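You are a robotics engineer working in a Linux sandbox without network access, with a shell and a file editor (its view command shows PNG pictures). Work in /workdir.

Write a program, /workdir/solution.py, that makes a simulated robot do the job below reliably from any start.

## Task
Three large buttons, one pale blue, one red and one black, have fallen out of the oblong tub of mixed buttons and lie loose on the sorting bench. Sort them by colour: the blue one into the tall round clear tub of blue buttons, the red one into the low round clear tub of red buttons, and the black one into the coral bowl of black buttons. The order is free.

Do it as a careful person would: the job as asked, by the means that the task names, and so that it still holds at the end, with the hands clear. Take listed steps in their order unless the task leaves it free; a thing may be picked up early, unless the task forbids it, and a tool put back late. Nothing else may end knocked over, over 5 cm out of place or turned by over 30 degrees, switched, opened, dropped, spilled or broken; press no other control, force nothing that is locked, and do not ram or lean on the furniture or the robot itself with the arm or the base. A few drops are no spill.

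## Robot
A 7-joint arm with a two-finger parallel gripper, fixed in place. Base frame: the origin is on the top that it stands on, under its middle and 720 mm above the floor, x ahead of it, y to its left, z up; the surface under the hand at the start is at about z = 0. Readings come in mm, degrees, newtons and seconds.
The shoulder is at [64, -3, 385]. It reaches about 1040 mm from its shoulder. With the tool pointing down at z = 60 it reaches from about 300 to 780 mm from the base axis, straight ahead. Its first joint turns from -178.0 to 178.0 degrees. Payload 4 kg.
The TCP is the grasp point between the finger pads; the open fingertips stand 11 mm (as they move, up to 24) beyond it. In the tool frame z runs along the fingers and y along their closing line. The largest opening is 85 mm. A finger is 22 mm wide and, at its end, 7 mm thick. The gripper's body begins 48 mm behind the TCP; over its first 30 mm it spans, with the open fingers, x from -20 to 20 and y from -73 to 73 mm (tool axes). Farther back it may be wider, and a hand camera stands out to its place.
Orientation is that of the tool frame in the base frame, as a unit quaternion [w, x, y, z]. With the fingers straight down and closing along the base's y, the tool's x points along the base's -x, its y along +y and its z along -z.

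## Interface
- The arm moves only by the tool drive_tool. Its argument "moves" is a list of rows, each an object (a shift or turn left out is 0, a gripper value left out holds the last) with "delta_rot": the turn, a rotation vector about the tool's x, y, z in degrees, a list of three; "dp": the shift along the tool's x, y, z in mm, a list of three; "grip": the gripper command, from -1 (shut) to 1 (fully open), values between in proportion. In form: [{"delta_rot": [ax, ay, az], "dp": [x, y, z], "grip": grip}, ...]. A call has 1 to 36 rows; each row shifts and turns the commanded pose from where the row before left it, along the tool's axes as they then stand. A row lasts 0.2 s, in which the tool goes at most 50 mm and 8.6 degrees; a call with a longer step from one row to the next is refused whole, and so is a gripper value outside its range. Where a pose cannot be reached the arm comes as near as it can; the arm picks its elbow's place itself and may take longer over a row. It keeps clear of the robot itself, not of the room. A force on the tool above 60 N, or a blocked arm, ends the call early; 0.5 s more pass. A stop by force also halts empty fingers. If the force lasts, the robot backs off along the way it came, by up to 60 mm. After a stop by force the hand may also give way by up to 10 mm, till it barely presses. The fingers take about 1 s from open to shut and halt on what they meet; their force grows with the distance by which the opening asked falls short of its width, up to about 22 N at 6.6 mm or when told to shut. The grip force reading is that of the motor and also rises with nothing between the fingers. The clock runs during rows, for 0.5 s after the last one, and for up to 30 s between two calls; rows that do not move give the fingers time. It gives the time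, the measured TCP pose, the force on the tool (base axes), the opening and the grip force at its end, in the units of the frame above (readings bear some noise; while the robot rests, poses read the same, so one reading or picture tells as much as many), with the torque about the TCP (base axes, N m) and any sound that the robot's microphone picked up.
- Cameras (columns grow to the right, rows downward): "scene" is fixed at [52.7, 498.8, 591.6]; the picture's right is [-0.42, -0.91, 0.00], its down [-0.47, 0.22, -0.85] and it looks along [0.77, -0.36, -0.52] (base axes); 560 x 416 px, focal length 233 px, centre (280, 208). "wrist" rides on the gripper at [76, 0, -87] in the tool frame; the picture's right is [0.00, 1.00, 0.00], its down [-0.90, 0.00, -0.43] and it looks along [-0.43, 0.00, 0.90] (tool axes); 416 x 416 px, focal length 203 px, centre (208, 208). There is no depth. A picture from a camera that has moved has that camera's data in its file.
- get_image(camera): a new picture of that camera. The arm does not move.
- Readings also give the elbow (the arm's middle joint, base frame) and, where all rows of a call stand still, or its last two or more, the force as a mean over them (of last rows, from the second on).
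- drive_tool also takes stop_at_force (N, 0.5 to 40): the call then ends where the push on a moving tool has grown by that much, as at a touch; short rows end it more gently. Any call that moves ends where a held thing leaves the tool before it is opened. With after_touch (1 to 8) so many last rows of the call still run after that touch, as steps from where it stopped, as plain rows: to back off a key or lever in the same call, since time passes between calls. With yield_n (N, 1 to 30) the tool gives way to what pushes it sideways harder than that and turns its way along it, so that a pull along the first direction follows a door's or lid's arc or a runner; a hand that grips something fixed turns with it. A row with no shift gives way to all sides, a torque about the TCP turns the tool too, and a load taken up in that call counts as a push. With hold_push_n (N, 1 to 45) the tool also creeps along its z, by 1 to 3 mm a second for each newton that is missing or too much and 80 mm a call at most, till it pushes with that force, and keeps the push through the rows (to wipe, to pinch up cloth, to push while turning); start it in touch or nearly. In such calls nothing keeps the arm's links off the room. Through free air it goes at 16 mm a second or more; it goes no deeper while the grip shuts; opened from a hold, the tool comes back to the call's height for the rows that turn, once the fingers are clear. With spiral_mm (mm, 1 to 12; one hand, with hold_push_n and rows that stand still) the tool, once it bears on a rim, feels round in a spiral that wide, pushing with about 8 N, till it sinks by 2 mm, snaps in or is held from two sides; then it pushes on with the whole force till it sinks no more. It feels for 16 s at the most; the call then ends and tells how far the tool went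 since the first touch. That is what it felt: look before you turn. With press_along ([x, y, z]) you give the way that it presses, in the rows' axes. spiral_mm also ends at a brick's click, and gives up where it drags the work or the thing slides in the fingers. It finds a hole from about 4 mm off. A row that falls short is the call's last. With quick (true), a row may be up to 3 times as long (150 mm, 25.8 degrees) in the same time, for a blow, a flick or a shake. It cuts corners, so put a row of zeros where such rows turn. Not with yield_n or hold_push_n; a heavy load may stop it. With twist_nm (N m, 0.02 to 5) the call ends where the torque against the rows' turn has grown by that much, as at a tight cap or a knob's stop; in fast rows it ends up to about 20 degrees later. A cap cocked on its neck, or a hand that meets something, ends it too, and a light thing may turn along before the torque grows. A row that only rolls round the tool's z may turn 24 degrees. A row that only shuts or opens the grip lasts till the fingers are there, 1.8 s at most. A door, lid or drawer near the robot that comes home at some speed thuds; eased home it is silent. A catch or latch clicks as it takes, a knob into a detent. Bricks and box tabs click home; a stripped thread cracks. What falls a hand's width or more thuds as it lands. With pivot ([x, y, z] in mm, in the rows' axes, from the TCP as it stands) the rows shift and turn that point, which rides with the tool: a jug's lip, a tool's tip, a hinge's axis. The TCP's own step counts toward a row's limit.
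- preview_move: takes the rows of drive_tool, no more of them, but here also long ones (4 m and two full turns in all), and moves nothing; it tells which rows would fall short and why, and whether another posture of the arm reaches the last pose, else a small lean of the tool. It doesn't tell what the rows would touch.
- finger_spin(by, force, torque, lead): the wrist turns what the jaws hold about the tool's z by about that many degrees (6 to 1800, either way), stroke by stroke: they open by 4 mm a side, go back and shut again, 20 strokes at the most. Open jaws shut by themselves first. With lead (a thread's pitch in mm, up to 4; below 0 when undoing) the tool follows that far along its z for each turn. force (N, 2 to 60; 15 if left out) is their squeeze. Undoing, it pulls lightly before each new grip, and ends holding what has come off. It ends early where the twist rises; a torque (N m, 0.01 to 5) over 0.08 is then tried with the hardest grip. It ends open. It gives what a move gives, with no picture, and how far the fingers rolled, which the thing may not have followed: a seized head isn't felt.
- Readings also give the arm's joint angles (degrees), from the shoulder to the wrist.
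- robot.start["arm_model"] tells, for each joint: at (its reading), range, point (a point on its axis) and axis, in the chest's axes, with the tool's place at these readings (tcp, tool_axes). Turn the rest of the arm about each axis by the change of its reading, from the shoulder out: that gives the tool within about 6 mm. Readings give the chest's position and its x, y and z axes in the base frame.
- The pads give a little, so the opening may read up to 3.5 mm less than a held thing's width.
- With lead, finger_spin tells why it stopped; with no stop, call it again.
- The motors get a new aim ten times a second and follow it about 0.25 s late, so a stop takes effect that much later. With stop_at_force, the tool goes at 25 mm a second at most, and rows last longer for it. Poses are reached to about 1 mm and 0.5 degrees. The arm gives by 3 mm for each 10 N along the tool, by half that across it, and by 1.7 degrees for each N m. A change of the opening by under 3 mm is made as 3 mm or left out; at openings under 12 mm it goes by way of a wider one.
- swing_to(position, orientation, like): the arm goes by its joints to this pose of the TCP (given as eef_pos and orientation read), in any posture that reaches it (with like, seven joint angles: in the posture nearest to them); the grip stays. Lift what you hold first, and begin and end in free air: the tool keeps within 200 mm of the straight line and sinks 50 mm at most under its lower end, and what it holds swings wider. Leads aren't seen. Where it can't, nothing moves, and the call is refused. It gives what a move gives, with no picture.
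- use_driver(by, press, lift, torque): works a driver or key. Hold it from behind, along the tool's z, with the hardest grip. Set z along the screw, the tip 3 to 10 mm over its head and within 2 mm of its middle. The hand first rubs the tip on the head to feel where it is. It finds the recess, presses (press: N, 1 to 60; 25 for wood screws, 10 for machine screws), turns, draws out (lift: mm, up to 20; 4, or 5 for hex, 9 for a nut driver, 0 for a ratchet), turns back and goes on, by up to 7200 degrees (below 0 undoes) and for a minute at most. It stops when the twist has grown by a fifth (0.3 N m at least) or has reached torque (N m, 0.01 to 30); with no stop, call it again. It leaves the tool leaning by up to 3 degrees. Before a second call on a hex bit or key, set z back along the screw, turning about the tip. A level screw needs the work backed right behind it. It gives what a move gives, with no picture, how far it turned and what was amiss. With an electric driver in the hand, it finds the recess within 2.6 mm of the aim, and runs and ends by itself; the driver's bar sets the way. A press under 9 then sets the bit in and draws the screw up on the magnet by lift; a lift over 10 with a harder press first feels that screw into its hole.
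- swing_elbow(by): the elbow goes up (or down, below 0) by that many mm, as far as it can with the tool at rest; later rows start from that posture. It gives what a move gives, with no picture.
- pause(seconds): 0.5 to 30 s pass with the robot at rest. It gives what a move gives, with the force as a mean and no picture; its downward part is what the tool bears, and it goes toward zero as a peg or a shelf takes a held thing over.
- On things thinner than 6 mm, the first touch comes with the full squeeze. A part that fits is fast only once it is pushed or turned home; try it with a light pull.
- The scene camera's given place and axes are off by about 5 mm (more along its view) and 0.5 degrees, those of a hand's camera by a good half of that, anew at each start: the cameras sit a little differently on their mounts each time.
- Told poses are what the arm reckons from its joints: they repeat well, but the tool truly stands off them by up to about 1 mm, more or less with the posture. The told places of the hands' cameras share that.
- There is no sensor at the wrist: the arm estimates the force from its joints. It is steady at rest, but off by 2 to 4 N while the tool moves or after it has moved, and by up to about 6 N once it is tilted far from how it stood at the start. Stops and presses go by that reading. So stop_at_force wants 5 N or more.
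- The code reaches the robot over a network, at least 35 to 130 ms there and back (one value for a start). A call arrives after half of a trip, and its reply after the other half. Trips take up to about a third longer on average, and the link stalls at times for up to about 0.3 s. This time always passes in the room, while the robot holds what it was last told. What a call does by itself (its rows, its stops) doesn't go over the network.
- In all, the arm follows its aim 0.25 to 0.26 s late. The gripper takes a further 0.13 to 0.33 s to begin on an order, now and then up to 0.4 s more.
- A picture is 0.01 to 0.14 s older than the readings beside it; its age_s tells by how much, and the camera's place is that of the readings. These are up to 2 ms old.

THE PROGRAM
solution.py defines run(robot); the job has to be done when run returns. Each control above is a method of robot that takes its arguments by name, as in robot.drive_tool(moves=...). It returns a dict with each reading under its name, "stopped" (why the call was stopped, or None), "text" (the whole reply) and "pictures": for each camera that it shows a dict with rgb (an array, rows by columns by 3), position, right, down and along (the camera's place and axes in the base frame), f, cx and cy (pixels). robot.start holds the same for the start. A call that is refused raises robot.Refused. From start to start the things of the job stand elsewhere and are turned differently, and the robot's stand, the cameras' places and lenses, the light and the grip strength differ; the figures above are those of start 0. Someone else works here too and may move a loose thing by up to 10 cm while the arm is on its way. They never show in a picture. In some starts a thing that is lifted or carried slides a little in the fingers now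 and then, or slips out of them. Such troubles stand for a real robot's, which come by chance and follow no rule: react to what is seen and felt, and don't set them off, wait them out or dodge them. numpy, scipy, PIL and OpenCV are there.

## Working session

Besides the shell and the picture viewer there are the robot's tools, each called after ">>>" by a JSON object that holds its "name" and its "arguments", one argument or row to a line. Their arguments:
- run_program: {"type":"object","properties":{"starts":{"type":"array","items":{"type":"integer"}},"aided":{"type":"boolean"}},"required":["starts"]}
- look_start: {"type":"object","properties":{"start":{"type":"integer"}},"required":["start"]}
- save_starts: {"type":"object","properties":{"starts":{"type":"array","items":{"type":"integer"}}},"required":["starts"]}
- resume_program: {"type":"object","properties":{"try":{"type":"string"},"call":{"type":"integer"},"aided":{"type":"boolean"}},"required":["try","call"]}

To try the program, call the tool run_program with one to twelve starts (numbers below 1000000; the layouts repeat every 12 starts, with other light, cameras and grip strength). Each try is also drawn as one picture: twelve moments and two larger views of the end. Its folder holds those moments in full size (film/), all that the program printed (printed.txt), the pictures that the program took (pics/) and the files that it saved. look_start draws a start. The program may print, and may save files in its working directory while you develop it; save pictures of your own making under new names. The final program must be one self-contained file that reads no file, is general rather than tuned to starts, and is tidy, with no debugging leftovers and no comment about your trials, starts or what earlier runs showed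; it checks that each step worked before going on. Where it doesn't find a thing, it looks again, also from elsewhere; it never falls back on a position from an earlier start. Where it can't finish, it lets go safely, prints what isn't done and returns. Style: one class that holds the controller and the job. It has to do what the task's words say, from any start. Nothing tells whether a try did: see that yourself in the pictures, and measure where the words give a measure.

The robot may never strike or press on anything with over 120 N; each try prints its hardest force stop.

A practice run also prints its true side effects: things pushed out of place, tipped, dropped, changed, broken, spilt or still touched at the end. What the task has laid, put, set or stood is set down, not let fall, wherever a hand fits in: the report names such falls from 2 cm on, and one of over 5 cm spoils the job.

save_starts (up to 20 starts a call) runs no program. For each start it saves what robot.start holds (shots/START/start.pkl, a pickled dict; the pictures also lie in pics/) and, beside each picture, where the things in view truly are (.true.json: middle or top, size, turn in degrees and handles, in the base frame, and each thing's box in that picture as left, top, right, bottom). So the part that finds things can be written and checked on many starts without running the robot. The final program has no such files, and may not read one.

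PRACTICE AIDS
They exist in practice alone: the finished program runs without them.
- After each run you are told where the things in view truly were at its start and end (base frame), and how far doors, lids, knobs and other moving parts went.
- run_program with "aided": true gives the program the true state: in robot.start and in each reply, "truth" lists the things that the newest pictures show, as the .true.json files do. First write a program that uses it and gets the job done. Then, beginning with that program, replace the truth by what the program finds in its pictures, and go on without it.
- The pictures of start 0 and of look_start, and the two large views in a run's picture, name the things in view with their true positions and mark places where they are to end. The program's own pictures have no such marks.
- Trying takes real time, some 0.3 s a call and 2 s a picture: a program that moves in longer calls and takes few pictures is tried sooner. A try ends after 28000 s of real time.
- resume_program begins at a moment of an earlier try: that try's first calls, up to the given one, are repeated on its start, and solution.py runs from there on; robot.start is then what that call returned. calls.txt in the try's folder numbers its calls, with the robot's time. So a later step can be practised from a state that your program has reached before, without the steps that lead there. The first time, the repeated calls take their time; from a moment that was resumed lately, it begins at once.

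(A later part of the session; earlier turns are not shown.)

```bash
cd /workdir; ls runs/002_start0 runs/002_start0/pics | head -70; cut -c1-330 runs/002_start0/printed.txt; head -5 runs/002_start0/calls.txt | cut -c1-200
```

```text
runs/002_start0:
calls.txt
film
film.png
log.pkl
pics
printed.txt
solution.py

runs/002_start0/pics:
000_scene.json
000_scene.png
000_wrist.json
000_wrist.png
001_wrist.json
001_wrist.png
003_wrist.json
003_wrist.png
005_wrist.json
005_wrist.png
009_wrist.json
009_wrist.png
011_wrist.json
011_wrist.png
015_wrist.json
015_wrist.png
017_wrist.json
017_wrist.png
021_wrist.json
021_wrist.png
023_wrist.json
023_wrist.png
025_wrist.json
025_wrist.png
028_wrist.json
028_wrist.png
030_wrist.json
030_wrist.png
032_wrist.json
032_wrist.png
033_scene.json
033_scene.png
[{'name': 'extra large blue button', 'centre': [537.0, 401.0, 2.0], 'size': [20.0, 20.0, 4.0], 'yaw': -155.0, 'tilt': 0, 'foot_top_z': [0.0, 4.0]}, {'name': 'tall clear tub', 'centre': [607.0, 28.0, 53.0], 'size': [152.0, 152.0, 98.0], 'yaw': -135.0, 'tilt': 0, 'foot_top_z': [4.0, 102.0]}, {'name': 
taken
dict_keys(['stopped', 'text', 'taken', 'truth', 'pictures'])
go [429. 228. 200.] -> [429.2, 226.9, 200.3] 85.2 [-0.7, 0.6, 0.5] None [] 0.77
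go [399. 228.  70.] -> [399.1, 229.3, 69.5] 31.6 [-0.3, 1.9, 1.8] None [] 0.57
go [399. 228. 200.] -> [398.9, 227.6, 200.6] 31.6 [0.0, 0.9, -1.0] None [] 0.59
go [362. 233. 200.] -> [361.7, 232.0, 199.7] 31.6 [1.0, 0.5, 0.1] None [] 0.42
go [332. 233.  70.] -> [332.0, 234.4, 69.4] 31.6 [-0.4, -1.3, 0.9] None [] 0.54
go [332. 233. 200.] -> [332.2, 231.7, 200.3] 31.6 [-0.9, 0.8, -1.5] None [] 0.61
go [567. 401. 200.] -> [566.8, 403.6, 200.9] 31.6 [-1.9, -0.5, 1.2] None [] 1.09
go [537. 401.  70.] -> [537.6, 399.6, 70.4] 31.6 [-0.6, -0.2, 0.7] None [] 0.83
go [537. 401. 200.] -> [536.5, 401.1, 199.2] 31.6 [-1.6, -0.5, 0.6] None [] 0.87
time_s: 14.7
eef_pos: [537.6, 399.6, 70.4]
orientation: [0.0, 0.001, 1.0, 0.0]
wrist_force: [-0.6, -0.2, 0.7]
moment: [-0.06, 0.03, -0.13]
opening: 31.6
gripper_force: 0.0
joint angles: [41.0, 63.2, 2.6, 65.0, -2.9, 51.9, 141.9]
elbow: [347.1, 241.8, 573.9]
joints allow a turn about the tool's z of: [350.0, -60.0]
chest position: [0.1, 0.0, 384.9]
chest axes: [[1.0, 0.0, 0.0], [0.0, 1.0, 0.0], [0.0, 0.0, 1.0]]
go [637.  28. 260.] -> [638.9, 28.2, 258.2] 31.6 [-1.5, 1.7, 0.1] None [] 1.04
go [637.  28. 160.] -> [636.9, 27.3, 159.7] 31.6 [-1.3, 0.8, 0.6] None [] 0.45
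go [540. -91. 260.] -> [539.4, -90.5, 261.3] 31.6 [0.5, 1.0, 0.1] None [] 0.59
go [540. -91. 160.] -> [540.0, -91.0, 160.0] 31.6 [-1.5, -1.0, 0.3] None [] 0.63
go [ 421. -194.  260.] -> [420.9, -193.5, 259.1] 31.6 [-0.8, 0.6, 1.0] None [] 0.76
go [ 421. -194.  160.] -> [421.4, -194.4, 160.6] 31.6 [-0.5, 0.9, 1.1] None [] 0.61
{'stopped': None, 'text': 'would fall short: row 1 (row 1: joint 7 at its end (1 is at the shoulder); short by 195.0 mm and 0.0 degrees; no clear posture reaches the last pose from here)', 'would fall short': 'row 1 (row 1: joint 7 at its end (1 is at the shoulder); short by 195.0 mm and 0.0 degrees; no clear posture reaches the
1 0.1 s get_image
2 2.2 s drive_tool
3 2.4 s get_image
4 3.8 s drive_tool
5 3.9 s get_image
```

```bash
cd /workdir; cat > dev/sheet.py <<'E'
import sys,glob,cv2,numpy as np
out=sys.argv[1]; cols=int(sys.argv[2]); sc=float(sys.argv[3]); fs=sys.argv[4:]
ims=[]
for f in fs:
    a=cv2.imread(f); a=cv2.resize(a,(int(416*sc),int(416*sc)),interpolation=cv2.INTER_CUBIC if sc>1 else cv2.INTER_AREA)
    cv2.putText(a,f.split('/')[-1][:9] if 'pics' not in f else f.split('/')[-3][-7:]+'/'+f.split('/')[-1][:3],(3,14),0,0.45,(0,255,255),1); ims.append(a)
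while len(ims)%cols: ims.append(np.zeros_like(ims[0]))
cv2.imwrite(out,np.vstack([np.hstack(ims[i:i+cols]) for i in range(0,len(ims),cols)]))
E
python3 dev/sheet.py dev/s.png 4 1.1 $(ls runs/002_start0/pics/*wrist.png | tail -12)
```

```text
(no output)
```

View /workdir/dev/s.png

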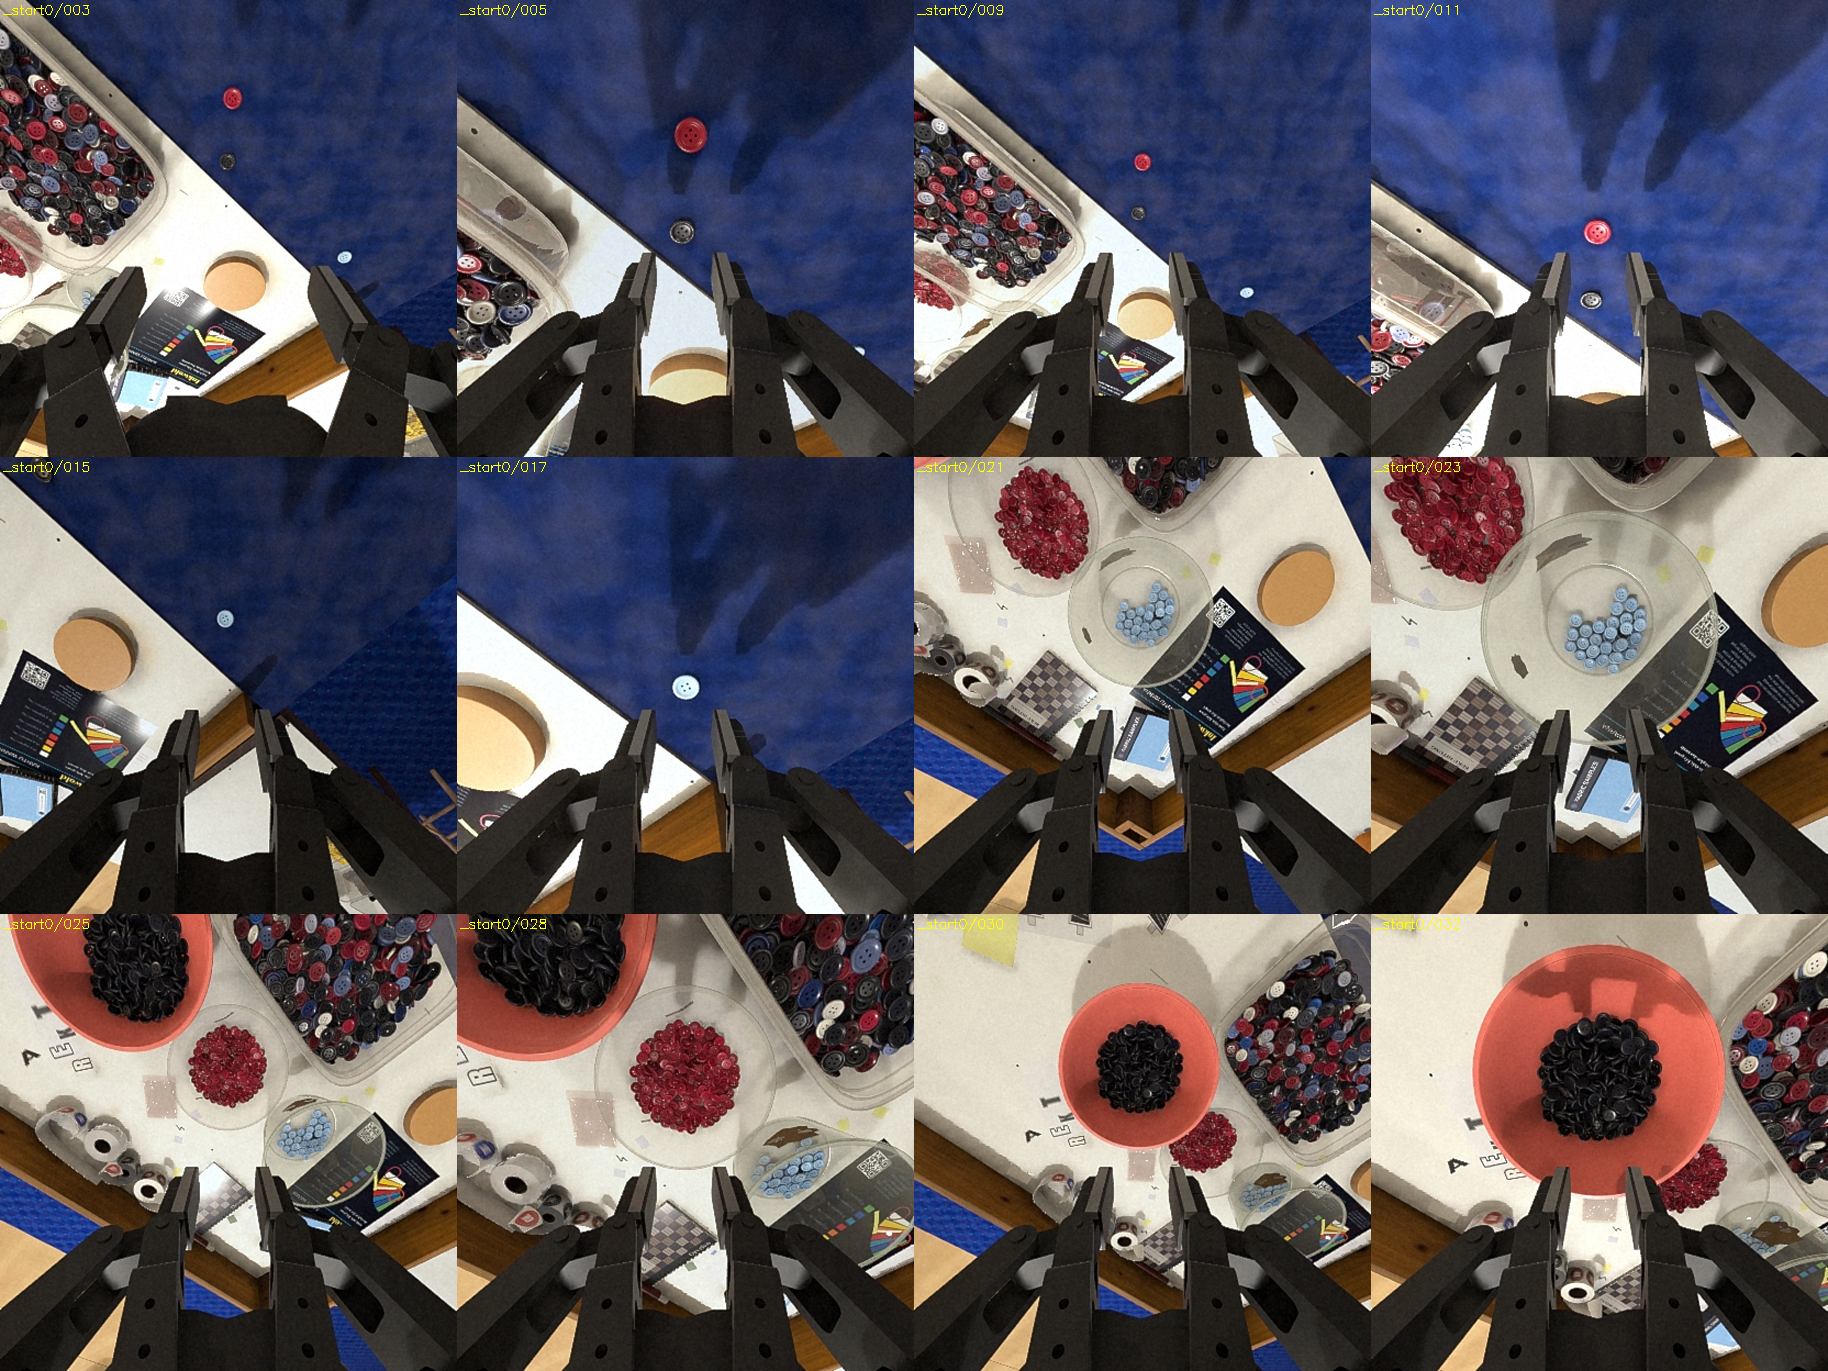

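```bash
cd /workdir; cat > dev/base.py <<'E'
import numpy as np, pickle, time
from scipy.spatial.transform import Rotation as Rot
def rot_of(q): return Rot.from_quat([q[1],q[2],q[3],q[0]]).as_matrix()
SH=np.array([60.,0,385])
def az(p): return np.degrees(np.arctan2(p[1],p[0]-60))
def pose_rot(p,roll,lean=0):
    a=az(p)
    Rz=lambda t: Rot.from_euler('z',t,degrees=True).as_matrix()
    return Rz(a)@Rot.from_euler('y',-lean,degrees=True).as_matrix()@Rz(roll+180)@np.diag([-1.,1,-1])
def need_lean(p):
    r=np.hypot(p[0]-60,p[1])
    for l in range(0,40):
        if np.hypot(r-310*np.sin(np.radians(l)),p[2]+310*np.cos(np.radians(l))-385)<705: return l
    return 40
class B:
    def __init__(s,robot):
        s.r=robot; s.last=robot.start; s.T={}; s.note(robot.start); s.log=[]
        R=s.R; yaw=np.degrees(np.arctan2(-R[1,0],-R[0,0]))
        roll=yaw-az(s.p)-180; j7=robot.start['joint angles'][6]
        s.roll=roll+360*round((j7-roll)/360); s.lean=0
        print('roll',s.roll,j7)
    def note(s,r):
        if 'eef_pos' in r: s.last=r
        for t in r.get('truth') or []: s.T[t['name']]=t
        return r
    @property
    def p(s): return np.array(s.last['eef_pos'],float)
    @property
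    def R(s): return rot_of(s.last['orientation'])
    def rows(s,p,roll,lean,step,grip):
        p=np.array(p,float); p0=s.p
        n=max(1,int(np.ceil(max(np.linalg.norm(p-p0)/step,(abs(roll-s.roll)+abs(az(p)-az(p0))+abs(lean-s.lean))/7.5))))
        out=[]; Ri=s.R; pi=p0
        for i in range(1,n+1):
            f=i/n; pn=p0+(p-p0)*f; Rn=pose_rot(pn,s.roll+(roll-s.roll)*f,s.lean+(lean-s.lean)*f)
            row={'dp':(Ri.T@(pn-pi)).tolist(),'delta_rot':Rot.from_matrix(Ri.T@Rn).as_rotvec(degrees=True).tolist()}
            if grip is not None: row['grip']=grip
            out.append(row); Ri=Rn; pi=pn
        return out
    def go(s,p,roll=None,lean=None,step=40,grip=None,**k):
        roll=s.roll if roll is None else roll
        lean=need_lean(p) if lean is None else lean
        rows=s.rows(p,roll,lean,step,grip)
        for i in range(0,len(rows),36):
            r=s.note(s.r.drive_tool(moves=rows[i:i+36],**k))
            if r['stopped']: break
        s.roll=roll; s.lean=lean
        print('go',np.round(p,1),'->',r['eef_pos'],r['opening'],r['gripper_force'],r['wrist_force'],r['stopped'],r['joint angles'],r['time_s'],[l for l in r['text'].split('\n') if 'sound' in l or 'short' in l or 'hear' in l])
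        return r
    def grip(s,g):
        r=s.note(s.r.drive_tool(moves=[{'grip':g}]))
        print('grip',g,r['eef_pos'],r['opening'],r['gripper_force'],r['wrist_force'],r['stopped'],r['time_s'])
        return r
    def pic(s,c='wrist'):
        r=s.note(s.r.get_image(camera=c))
        s.log.append((c,dict(r['pictures'][c]),r.get('truth'),s.last['eef_pos'],s.last['orientation'],s.last['opening']))
        return r
E
cat dev/base.py > solution.py; cat >> solution.py <<'E'
def run(robot):
    b=B(robot)
    b.go([450,100,380],0); b.pic(); b.pic('scene')
    T=b.T
    for n,m in [('black','coral bowl'),('red','low clear tub'),('blue','tall clear tub')]:
        n=f'extra large {n} button'
        c=np.array(T[n]['centre'])
        roll=(T[m]['yaw']+90-az(c)+90)%180-90
        b.go([c[0],c[1],200],roll,grip=-0.25); b.pic()
        c=np.array(T[n]['centre'])
        b.go([c[0],c[1],c[2]+35]); b.pic()
        r=b.go([c[0],c[1],c[2]+12],step=1.5,stop_at_force=6); print(r['text'])
        r=b.note(robot.pause(seconds=0.5)); print(r['eef_pos'],r['wrist_force'])
        b.go(b.p+[0,0,1.5])
        b.grip(-1); b.pic()
        b.go([c[0],c[1],160]); b.pic()
        t=np.array(T[m]['centre'])
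        b.go([t[0],t[1],160],0); b.pic()
        t=np.array(T[m]['centre'])
        b.go([t[0],t[1],85]); b.pic()
        r=b.go([t[0],t[1],20],step=2,stop_at_force=6); print(r['text']); b.pic(); b.pic('scene')
        b.grip(-0.3); b.pic()
        b.go([t[0],t[1],200]); b.pic()
    pickle.dump(b.log,open('log.pkl','wb'))
E
```

```text
(no output)
```

>>> {"name": "run_program", "arguments": {
  "starts": [0],
  "aided": true
}}

```text
start 0: the program ran to its end; ended at 94 s after 69 calls; force stops 0; side effects: none; picture: runs/003_start0/film.png
truly, at the start (base frame, mm): extra large blue button middle [537.0, 401.0, 2.0], turned -155.0 degrees; tall clear tub middle [607.0, 28.0, 53.0], turned -135.0 degrees; extra large red button middle [332.0, 233.0, 2.0], turned -135.0 degrees; low clear tub middle [510.0, -91.0, 30.0], turned -135.0 degrees; extra large black button middle [399.0, 228.0, 2.0], turned -37.0 degrees; coral bowl middle [391.0, -194.0, 43.0], turned -135.0 degrees
truly, at the end (base frame, mm): extra large blue button middle [608.0, 29.0, 14.0], turned -105.0 degrees; tall clear tub middle [607.0, 28.0, 53.0], turned -135.0 degrees; extra large red button middle [493.0, -81.0, 12.0], turned -2.0 degrees; low clear tub middle [510.0, -91.0, 30.0], turned -135.0 degrees; coral bowl middle [391.0, -194.0, 43.0], turned -135.0 degrees; small blue button middle [612.0, 40.0, 12.0], turned -117.0 degrees; small blue button middle [627.0, 35.0, 12.0], turned -82.0 degrees; small blue button middle [631.0, 22.0, 12.0], turned -130.0 degrees; small blue button middle [608.0, 56.0, 12.0], turned -100.0 degrees; small blue button middle [624.0, 52.0, 12.0], turned -107.0 degrees; small blue button middle [611.0, 15.0, 9.0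], turned -50.0 degrees; small blue button middle [620.0, 25.0, 9.0], turned -58.0 degrees; small blue button middle [603.0, 42.0, 9.0], turned -74.0 degrees; small blue button middle [641.0, 33.0, 12.0], turned -114.0 degrees; small blue button middle [639.0, 48.0, 12.0], turned -53.0 degrees; small blue button middle [600.0, 5.0, 9.0], turned -124.0 degrees
truly, parts that move: spiral notebook cover turns from 0 (shut) to 178 (open) degrees: -0 at the start, -0 to -0 on the way, -0 at the end
] 70.9 []
go [537. 401.  14.] -> [536.1, 402.0, 23.3] 32.8 0.7 [-1.0, 0.7, 2.5] stopped in row 14: the force on the tool changed by as much as was asked; the commanded pose now lies on the row's line, as far along as the tool got [50.0, 68.9, 21.9, 65.0, -26.6, 50.7, -69.0] 74.5 []
time_s: 74.5
eef_pos: [536.1, 402.0, 23.3]
orientation: [-0.001, 0.924, -0.382, 0.001]
wrist_force: [-1.0, 0.7, 2.5]
moment: [-0.23, 0.03, -0.12]
opening: 32.8
gripper_force: 0.7
joint angles: [50.0, 68.9, 21.9, 65.0, -26.6, 50.7, -69.0]
elbow: [317.1, 297.9, 534.1]
joints allow a turn about the tool's z of: [120.0, -290.0]
chest position: [0.1, 0.0, 384.9]
chest axes: [[1.0, 0.0, 0.0], [0.0, 1.0, 0.0], [0.0, 0.0, 1.0]]
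stopped in row 14: the force on the tool changed by as much as was asked; the commanded pose now lies on the row's line, as far along as the tool got
[536.1, 402.0, 23.3] [-1.1, 0.8, 2.3]
go [536.1 402.   24.8] -> [536.0, 401.9, 24.2] 32.8 0.1 [-1.0, 0.7, 1.4] None [50.0, 68.8, 21.9, 65.0, -26.6, 50.7, -69.0] 76.4 []
grip -1 [536.0, 401.9, 24.2] 19.6 21.9 [-0.9, 0.9, 1.5] None 77.6
go [537. 401. 160.] -> [537.4, 400.2, 161.1] 19.6 21.8 [-0.2, 1.1, -0.3] None [50.6, 57.0, 24.2, 63.7, -22.7, 63.8, -71.1] 79.1 []
go [607.  28. 160.] -> [606.1, 27.9, 159.3] 19.6 22.2 [-0.2, 1.0, -0.3] None [8.6, 46.9, 10.1, 83.9, -9.6, 50.0, 7.3] 83.4 []
go [607.  28.  85.] -> [607.8, 28.4, 84.5] 19.6 21.7 [-1.5, 2.0, 1.4] None [7.8, 54.2, 8.7, 85.1, -10.7, 41.4, 8.0] 84.5 []
go [607.  28.  20.] -> [607.2, 28.4, 37.2] 19.6 21.5 [-0.9, 0.9, 1.7] stopped in row 26: the force on the tool changed by as much as was asked; the commanded pose now lies on the row's line, as far along as the tool got [7.0, 59.4, 7.6, 84.1, -11.1, 37.6, 8.9] 90.6 []
time_s: 90.6
eef_pos: [607.2, 28.4, 37.2]
orientation: [-0.002, 1.0, 0.028, -0.003]
wrist_force: [-0.9, 0.9, 1.7]
moment: [-0.16, -0.01, -0.06]
opening: 19.6
gripper_force: 21.5
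joint angles: [7.0, 59.4, 7.6, 84.1, -11.1, 37.6, 8.9]
elbow: [421.0, 39.1, 598.0]
joints allow a turn about the tool's z of: [220.0, -220.0]
chest position: [0.1, 0.0, 384.9]
chest axes: [[1.0, 0.0, 0.0], [0.0, 1.0, 0.0], [0.0, 0.0, 1.0]]
stopped in row 26: the force on the tool changed by as much as was asked; the commanded pose now lies on the row's line, as far along as the tool got
grip -0.3 [607.2, 28.4, 37.1] 29.6 0.0 [-1.0, 0.9, 1.5] None 92.0
go [607.  28. 200.] -> [605.7, 28.3, 199.7] 29.6 0.1 [-0.3, 1.0, 0.6] None [8.9, 43.4, 10.2, 82.1, -8.0, 55.0, 5.9] 93.8 []
```

```bash
cd /workdir; grep -E '^(go|grip |roll|\[)' runs/003_start0/printed.txt | sed 's/: the force on the tool changed.*got//' | cut -c1-200 | head -42; python3 dev/sheet.py dev/s.png 6 0.78 $(ls runs/003_start0/pics/*wrist.png | tail -n +2 | head -24)
```

```text
roll 125.35476960509033 124.9
go [450 100 380] -> [450.4, 99.0, 380.2] 85.2 0.2 [-1.7, 2.1, -0.7] None [38.3, 15.4, 31.8, 95.4, -8.8, 71.6, 9.5] 5.2 []
go [399. 228. 200.] -> [398.8, 227.4, 198.4] 31.6 0.1 [-0.4, 0.1, 1.4] None [59.5, 33.2, 36.6, 111.5, -27.2, 44.6, -52.4] 8.8 []
go [399. 228.  37.] -> [398.9, 228.7, 37.2] 31.6 0.1 [-1.5, 1.3, 1.4] None [46.7, 52.0, 18.4, 114.4, -44.3, 20.8, -37.6] 10.6 []
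go [399. 228.  14.] -> [399.9, 229.0, 23.5] 31.6 0.2 [-2.2, -0.2, 2.4] stopped in row 12 [44.6, 53.6, 15.6, 114.3, -45.8, 18.0, -35.9] 13.7 []
[400.0, 229.0, 23.5] [-2.2, -0.3, 2.2]
go [400. 229.  25.] -> [399.3, 228.8, 24.7] 31.6 0.0 [-2.4, -0.1, 1.5] None [45.4, 53.6, 16.6, 114.1, -45.4, 18.9, -36.6] 15.6 []
grip -1 [399.1, 229.0, 24.7] 19.6 21.4 [-2.4, 0.0, 1.4] None 17.0
go [399. 228. 160.] -> [399.3, 228.1, 160.2] 19.6 21.5 [-1.6, 2.2, -0.4] None [56.7, 37.2, 32.9, 113.5, -31.7, 38.4, -48.5] 18.6 []
go [ 391. -194.  160.] -> [391.2, -193.8, 161.4] 19.6 21.8 [-0.9, 1.4, 0.6] None [-13.4, 33.3, 23.7, 117.9, -23.3, 33.4, 22.8] 23.3 []
go [ 391. -194.   85.] -> [391.4, -193.7, 85.1] 19.6 21.8 [-1.6, 0.5, 1.1] None [-19.5, 43.4, 15.7, 119.5, -31.9, 21.1, 30.8] 24.4 []
go [ 391. -194.   20.] -> [391.9, -194.5, 39.4] 19.6 22.0 [-1.6, 0.6, 6.1] stopped in row 26 [-22.9, 49.9, 10.3, 119.1, -34.0, 13.6, 32.5] 30.3 []
grip -0.3 [391.7, -194.7, 40.2] 29.2 0.0 [-1.3, 0.2, 2.1] None 32.6
go [ 391. -194.  200.] -> [389.9, -194.2, 198.1] 29.6 0.1 [-1.9, 0.3, 0.1] None [-11.2, 28.7, 26.9, 116.5, -20.6, 39.2, 21.0] 34.1 []
go [332. 233. 200.] -> [331.1, 233.2, 200.5] 32.4 0.0 [0.9, -1.2, 1.3] None [63.6, 26.9, 31.1, 120.5, -22.2, 38.5, -62.2] 39.1 []
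go [332. 233.  37.] -> [332.7, 233.7, 37.1] 32.4 0.0 [-1.8, 0.5, 2.4] None [46.1, 49.5, 7.8, 123.6, -39.3, 9.2, -47.3] 40.8 []
go [332. 233.  14.] -> [333.0, 232.8, 23.4] 32.4 0.1 [-1.7, -0.5, 1.9] stopped in row 13 [44.2, 51.6, 5.4, 123.4, -39.7, 6.6, -46.5] 44.2 []
[332.9, 232.8, 23.4] [-1.4, -0.5, 1.7]
go [332.9 232.8  24.9] -> [332.3, 232.5, 24.5] 32.4 0.1 [-1.8, -0.3, 1.4] None [44.3, 51.4, 5.5, 123.5, -39.7, 6.6, -46.6] 46.1 []
grip -1 [332.4, 232.5, 24.6] 20.0 21.4 [-1.6, -0.3, 1.5] None 47.6
go [332. 233. 160.] -> [331.9, 233.3, 160.3] 20.0 21.6 [-2.3, -0.6, -0.7] None [60.4, 31.9, 27.2, 122.9, -28.0, 31.0, -57.4] 49.1 []
go [510. -91. 160.] -> [511.7, -90.1, 160.7] 20.0 22.1 [-0.9, 1.3, 0.5] None [-1.9, 38.8, 14.2, 102.8, -13.5, 40.0, 12.2] 53.6 []
go [510. -91.  85.] -> [509.8, -91.2, 85.1] 20.0 21.6 [-1.4, 1.4, -1.1] None [-3.8, 47.5, 11.7, 104.4, -17.2, 30.0, 15.5] 54.9 []
go [510. -91.  20.] -> [510.3, -90.6, 33.0] 20.0 21.7 [-0.9, 0.9, 2.1] stopped in row 28 [-6.1, 53.9, 8.6, 104.0, -18.6, 23.6, 17.1] 61.3 []
grip -0.3 [510.2, -90.7, 33.1] 29.6 0.1 [-0.9, 0.7, 1.2] None 62.8
go [510. -91. 200.] -> [508.6, -91.1, 200.3] 29.6 0.1 [-3.0, 0.7, 0.8] None [-0.7, 34.4, 16.0, 101.9, -12.4, 45.1, 10.9] 64.7 []
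go [537. 401. 200.] -> [536.2, 401.8, 199.6] 32.8 0.0 [-1.6, 0.5, 0.3] None [51.0, 54.3, 24.8, 61.6, -21.3, 68.3, -72.6] 69.2 []
go [537. 401.  37.] -> [537.0, 401.8, 38.0] 32.8 0.1 [-0.8, 0.6, 1.9] None [49.7, 67.7, 22.1, 64.7, -26.5, 52.4, -68.9] 70.9 []
go [537. 401.  14.] -> [536.1, 402.0, 23.3] 32.8 0.7 [-1.0, 0.7, 2.5] stopped in row 14 [50.0, 68.9, 21.9, 65.0, -26.6, 50.7, -69.0] 74.5 []
[536.1, 402.0, 23.3] [-1.1, 0.8, 2.3]
go [536.1 402.   24.8] -> [536.0, 401.9, 24.2] 32.8 0.1 [-1.0, 0.7, 1.4] None [50.0, 68.8, 21.9, 65.0, -26.6, 50.7, -69.0] 76.4 []
grip -1 [536.0, 401.9, 24.2] 19.6 21.9 [-0.9, 0.9, 1.5] None 77.6
go [537. 401. 160.] -> [537.4, 400.2, 161.1] 19.6 21.8 [-0.2, 1.1, -0.3] None [50.6, 57.0, 24.2, 63.7, -22.7, 63.8, -71.1] 79.1 []
go [607.  28. 160.] -> [606.1, 27.9, 159.3] 19.6 22.2 [-0.2, 1.0, -0.3] None [8.6, 46.9, 10.1, 83.9, -9.6, 50.0, 7.3] 83.4 []
go [607.  28.  85.] -> [607.8, 28.4, 84.5] 19.6 21.7 [-1.5, 2.0, 1.4] None [7.8, 54.2, 8.7, 85.1, -10.7, 41.4, 8.0] 84.5 []
go [607.  28.  20.] -> [607.2, 28.4, 37.2] 19.6 21.5 [-0.9, 0.9, 1.7] stopped in row 26 [7.0, 59.4, 7.6, 84.1, -11.1, 37.6, 8.9] 90.6 []
grip -0.3 [607.2, 28.4, 37.1] 29.6 0.0 [-1.0, 0.9, 1.5] None 92.0
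go [607.  28. 200.] -> [605.7, 28.3, 199.7] 29.6 0.1 [-0.3, 1.0, 0.6] None [8.9, 43.4, 10.2, 82.1, -8.0, 55.0, 5.9] 93.8 []
```

View /workdir/dev/s.png

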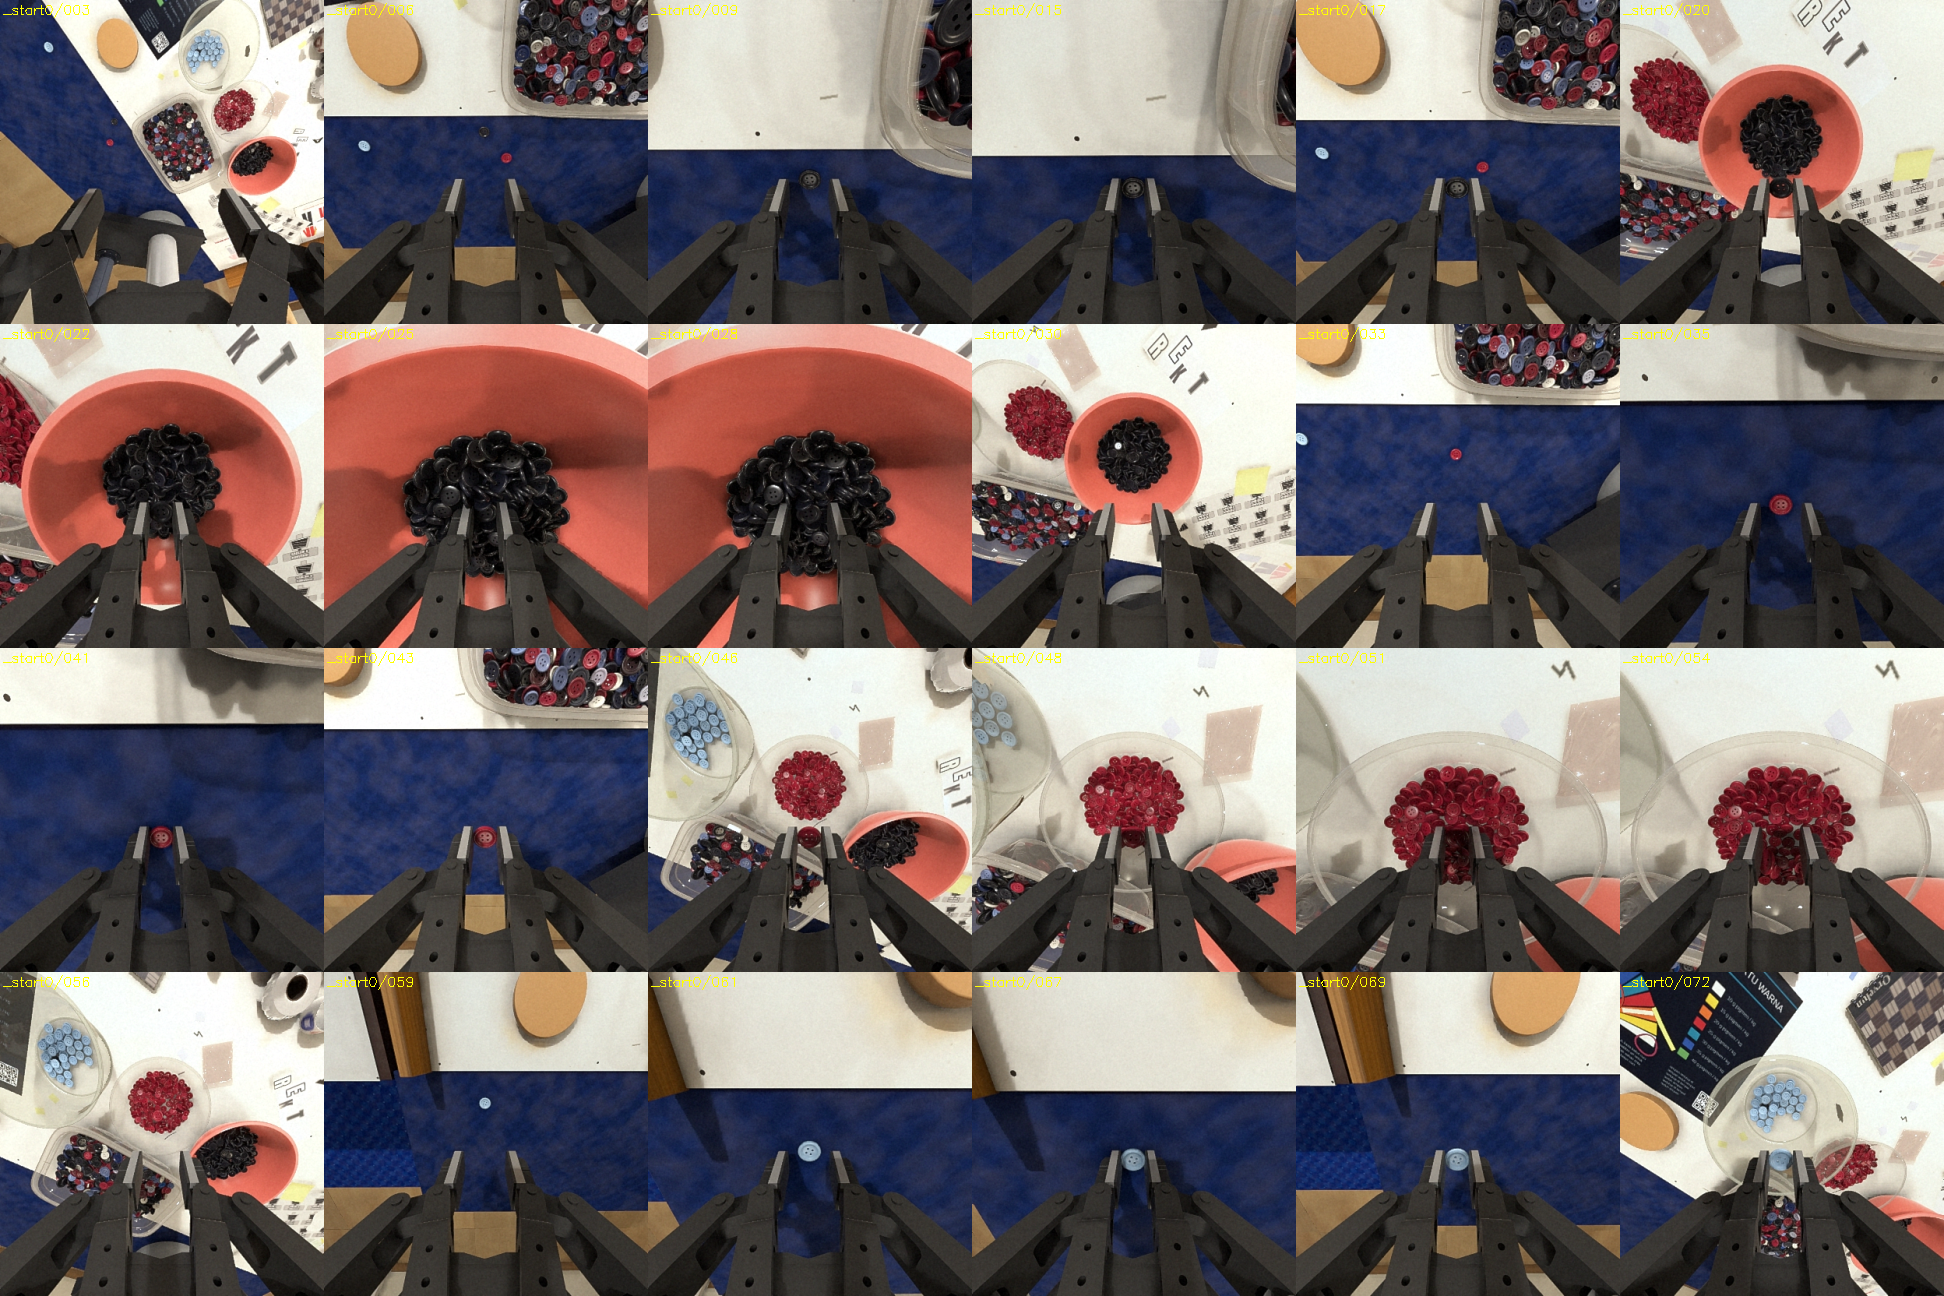

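View /workdir/runs/003_start0/film.png

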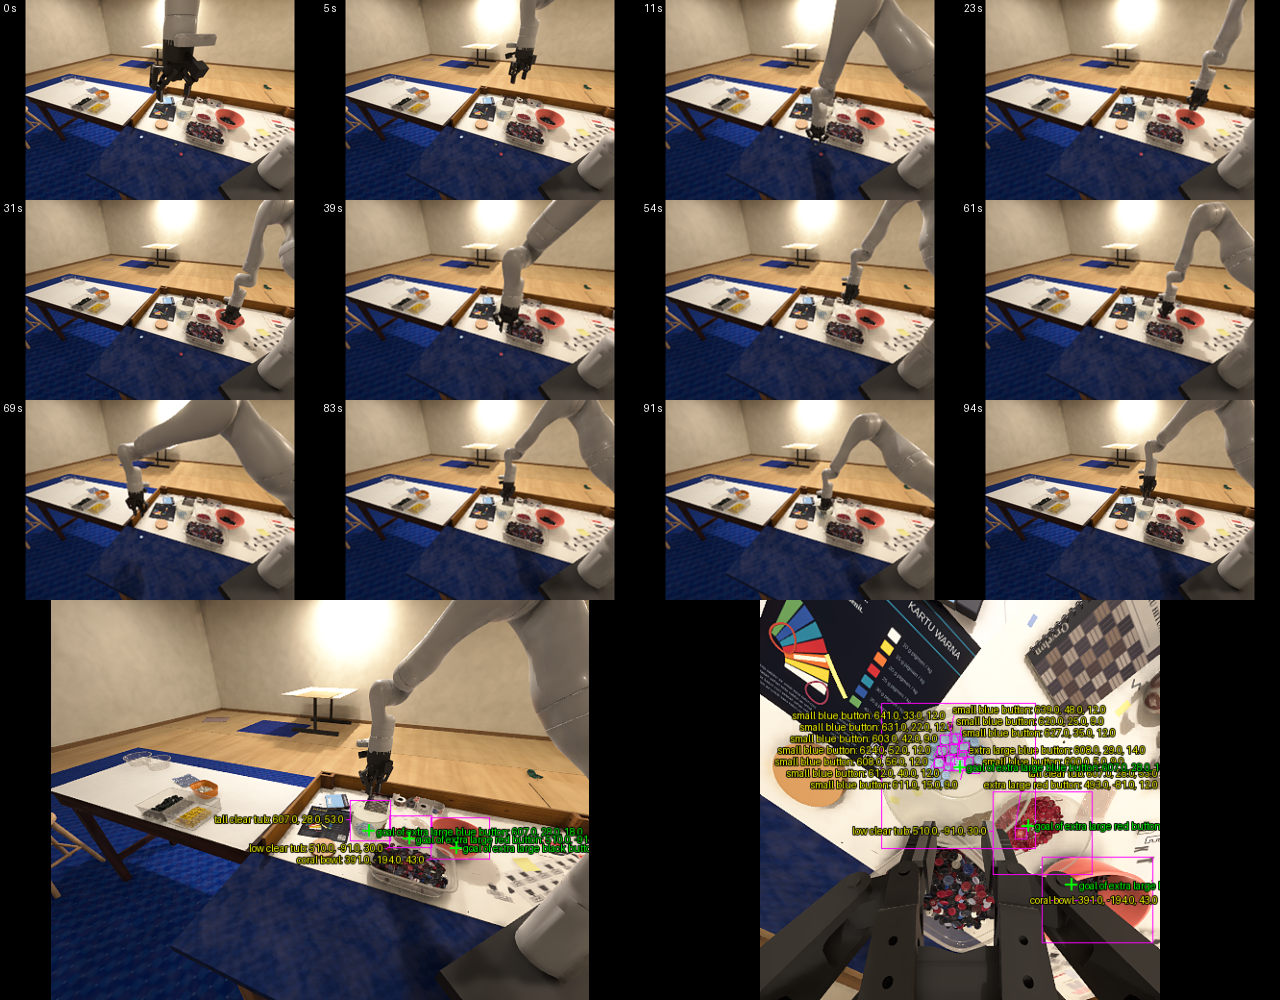

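```bash
cd /workdir; sed -i 's/        print(/        LOG(/' dev/base.py; sed -i 's/^SH=/_F=open("log.txt","w")\ndef LOG(*a): print(*a,file=_F,flush=True)\nSH=/' dev/base.py
cat dev/base.py > solution.py; cat >> solution.py <<'E'
def polar(r,a,z): return np.array([60+r*np.cos(np.radians(a)),r*np.sin(np.radians(a)),z])
def run(robot):
    b=B(robot); T=b.T
    def pic(tag,c='wrist'):
        b.pic(c); b.log[-1]+=(tag,dict(T)); LOG('pic',tag,{k.replace('extra large ',''):v['centre'] for k,v in T.items() if 'extra' in k or k in('coral bowl','low clear tub','tall clear tub')})
    sg=1 if b.p[1]>0 else -1
    for a in (38*sg,0,-38*sg):
        b.go(polar(470,a,370),0,12); pic('survey')
    for n,m in [('blue','tall clear tub'),('red','low clear tub'),('black','coral bowl')]:
        n=f'extra large {n} button'
        for att in range(3):
            if n not in T: LOG('unknown',n); break
            c=np.array(T[n]['centre']); u=np.array([c[0]-60,c[1],0]); u/=np.linalg.norm(u)
            b.go([c[0],c[1],200]-40*u,0,grip=-0.1); pic('mid '+n)
            c=np.array(T[n]['centre'])
            roll=(T[m]['yaw']+90-az(c)+90)%180-90
            b.go([c[0],c[1],130],roll)
            b.go([c[0],c[1],c[2]+75]); pic('close '+n)
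            if np.linalg.norm(c-T[n]['centre'])>3: LOG('MOVED'); continue
            b.go([c[0],c[1],c[2]+33]); pic('low '+n)
            if np.linalg.norm(c-T[n]['centre'])>3: LOG('MOVED late'); b.go([c[0],c[1],160]); continue
            r=b.go([c[0],c[1],c[2]+12],step=1.5,stop_at_force=6)
            b.go(b.p+[0,0,1.2])
            b.grip(-1)
            r=b.go([c[0],c[1],150])
            if r['opening']<10: LOG('LOST lift'); pic('lost'); continue
            t=np.array(T[m]['centre']); u=np.array([t[0]-60,t[1],0]); u/=np.linalg.norm(u)
            r=b.go([t[0],t[1],190]-30*u,0); pic('over '+m)
            if r['opening']<10: LOG('LOST carry'); b.go([c[0],c[1],300]); pic('lost'); continue
            t=np.array(T[m]['centre'])
            r=b.go([t[0],t[1],140],0); pic('above '+m)
            b.go([t[0],t[1],65],stop_at_force=10)
            r=b.go([t[0],t[1],10],step=2,stop_at_force=6)
            if r['opening']<10: LOG('LOST lower')
            b.grip(-0.3)
            b.go([t[0],t[1],190]); pic('after '+m)
            break
    pickle.dump(b.log,open('log.pkl','wb'))
E
```

```text
(no output)
```

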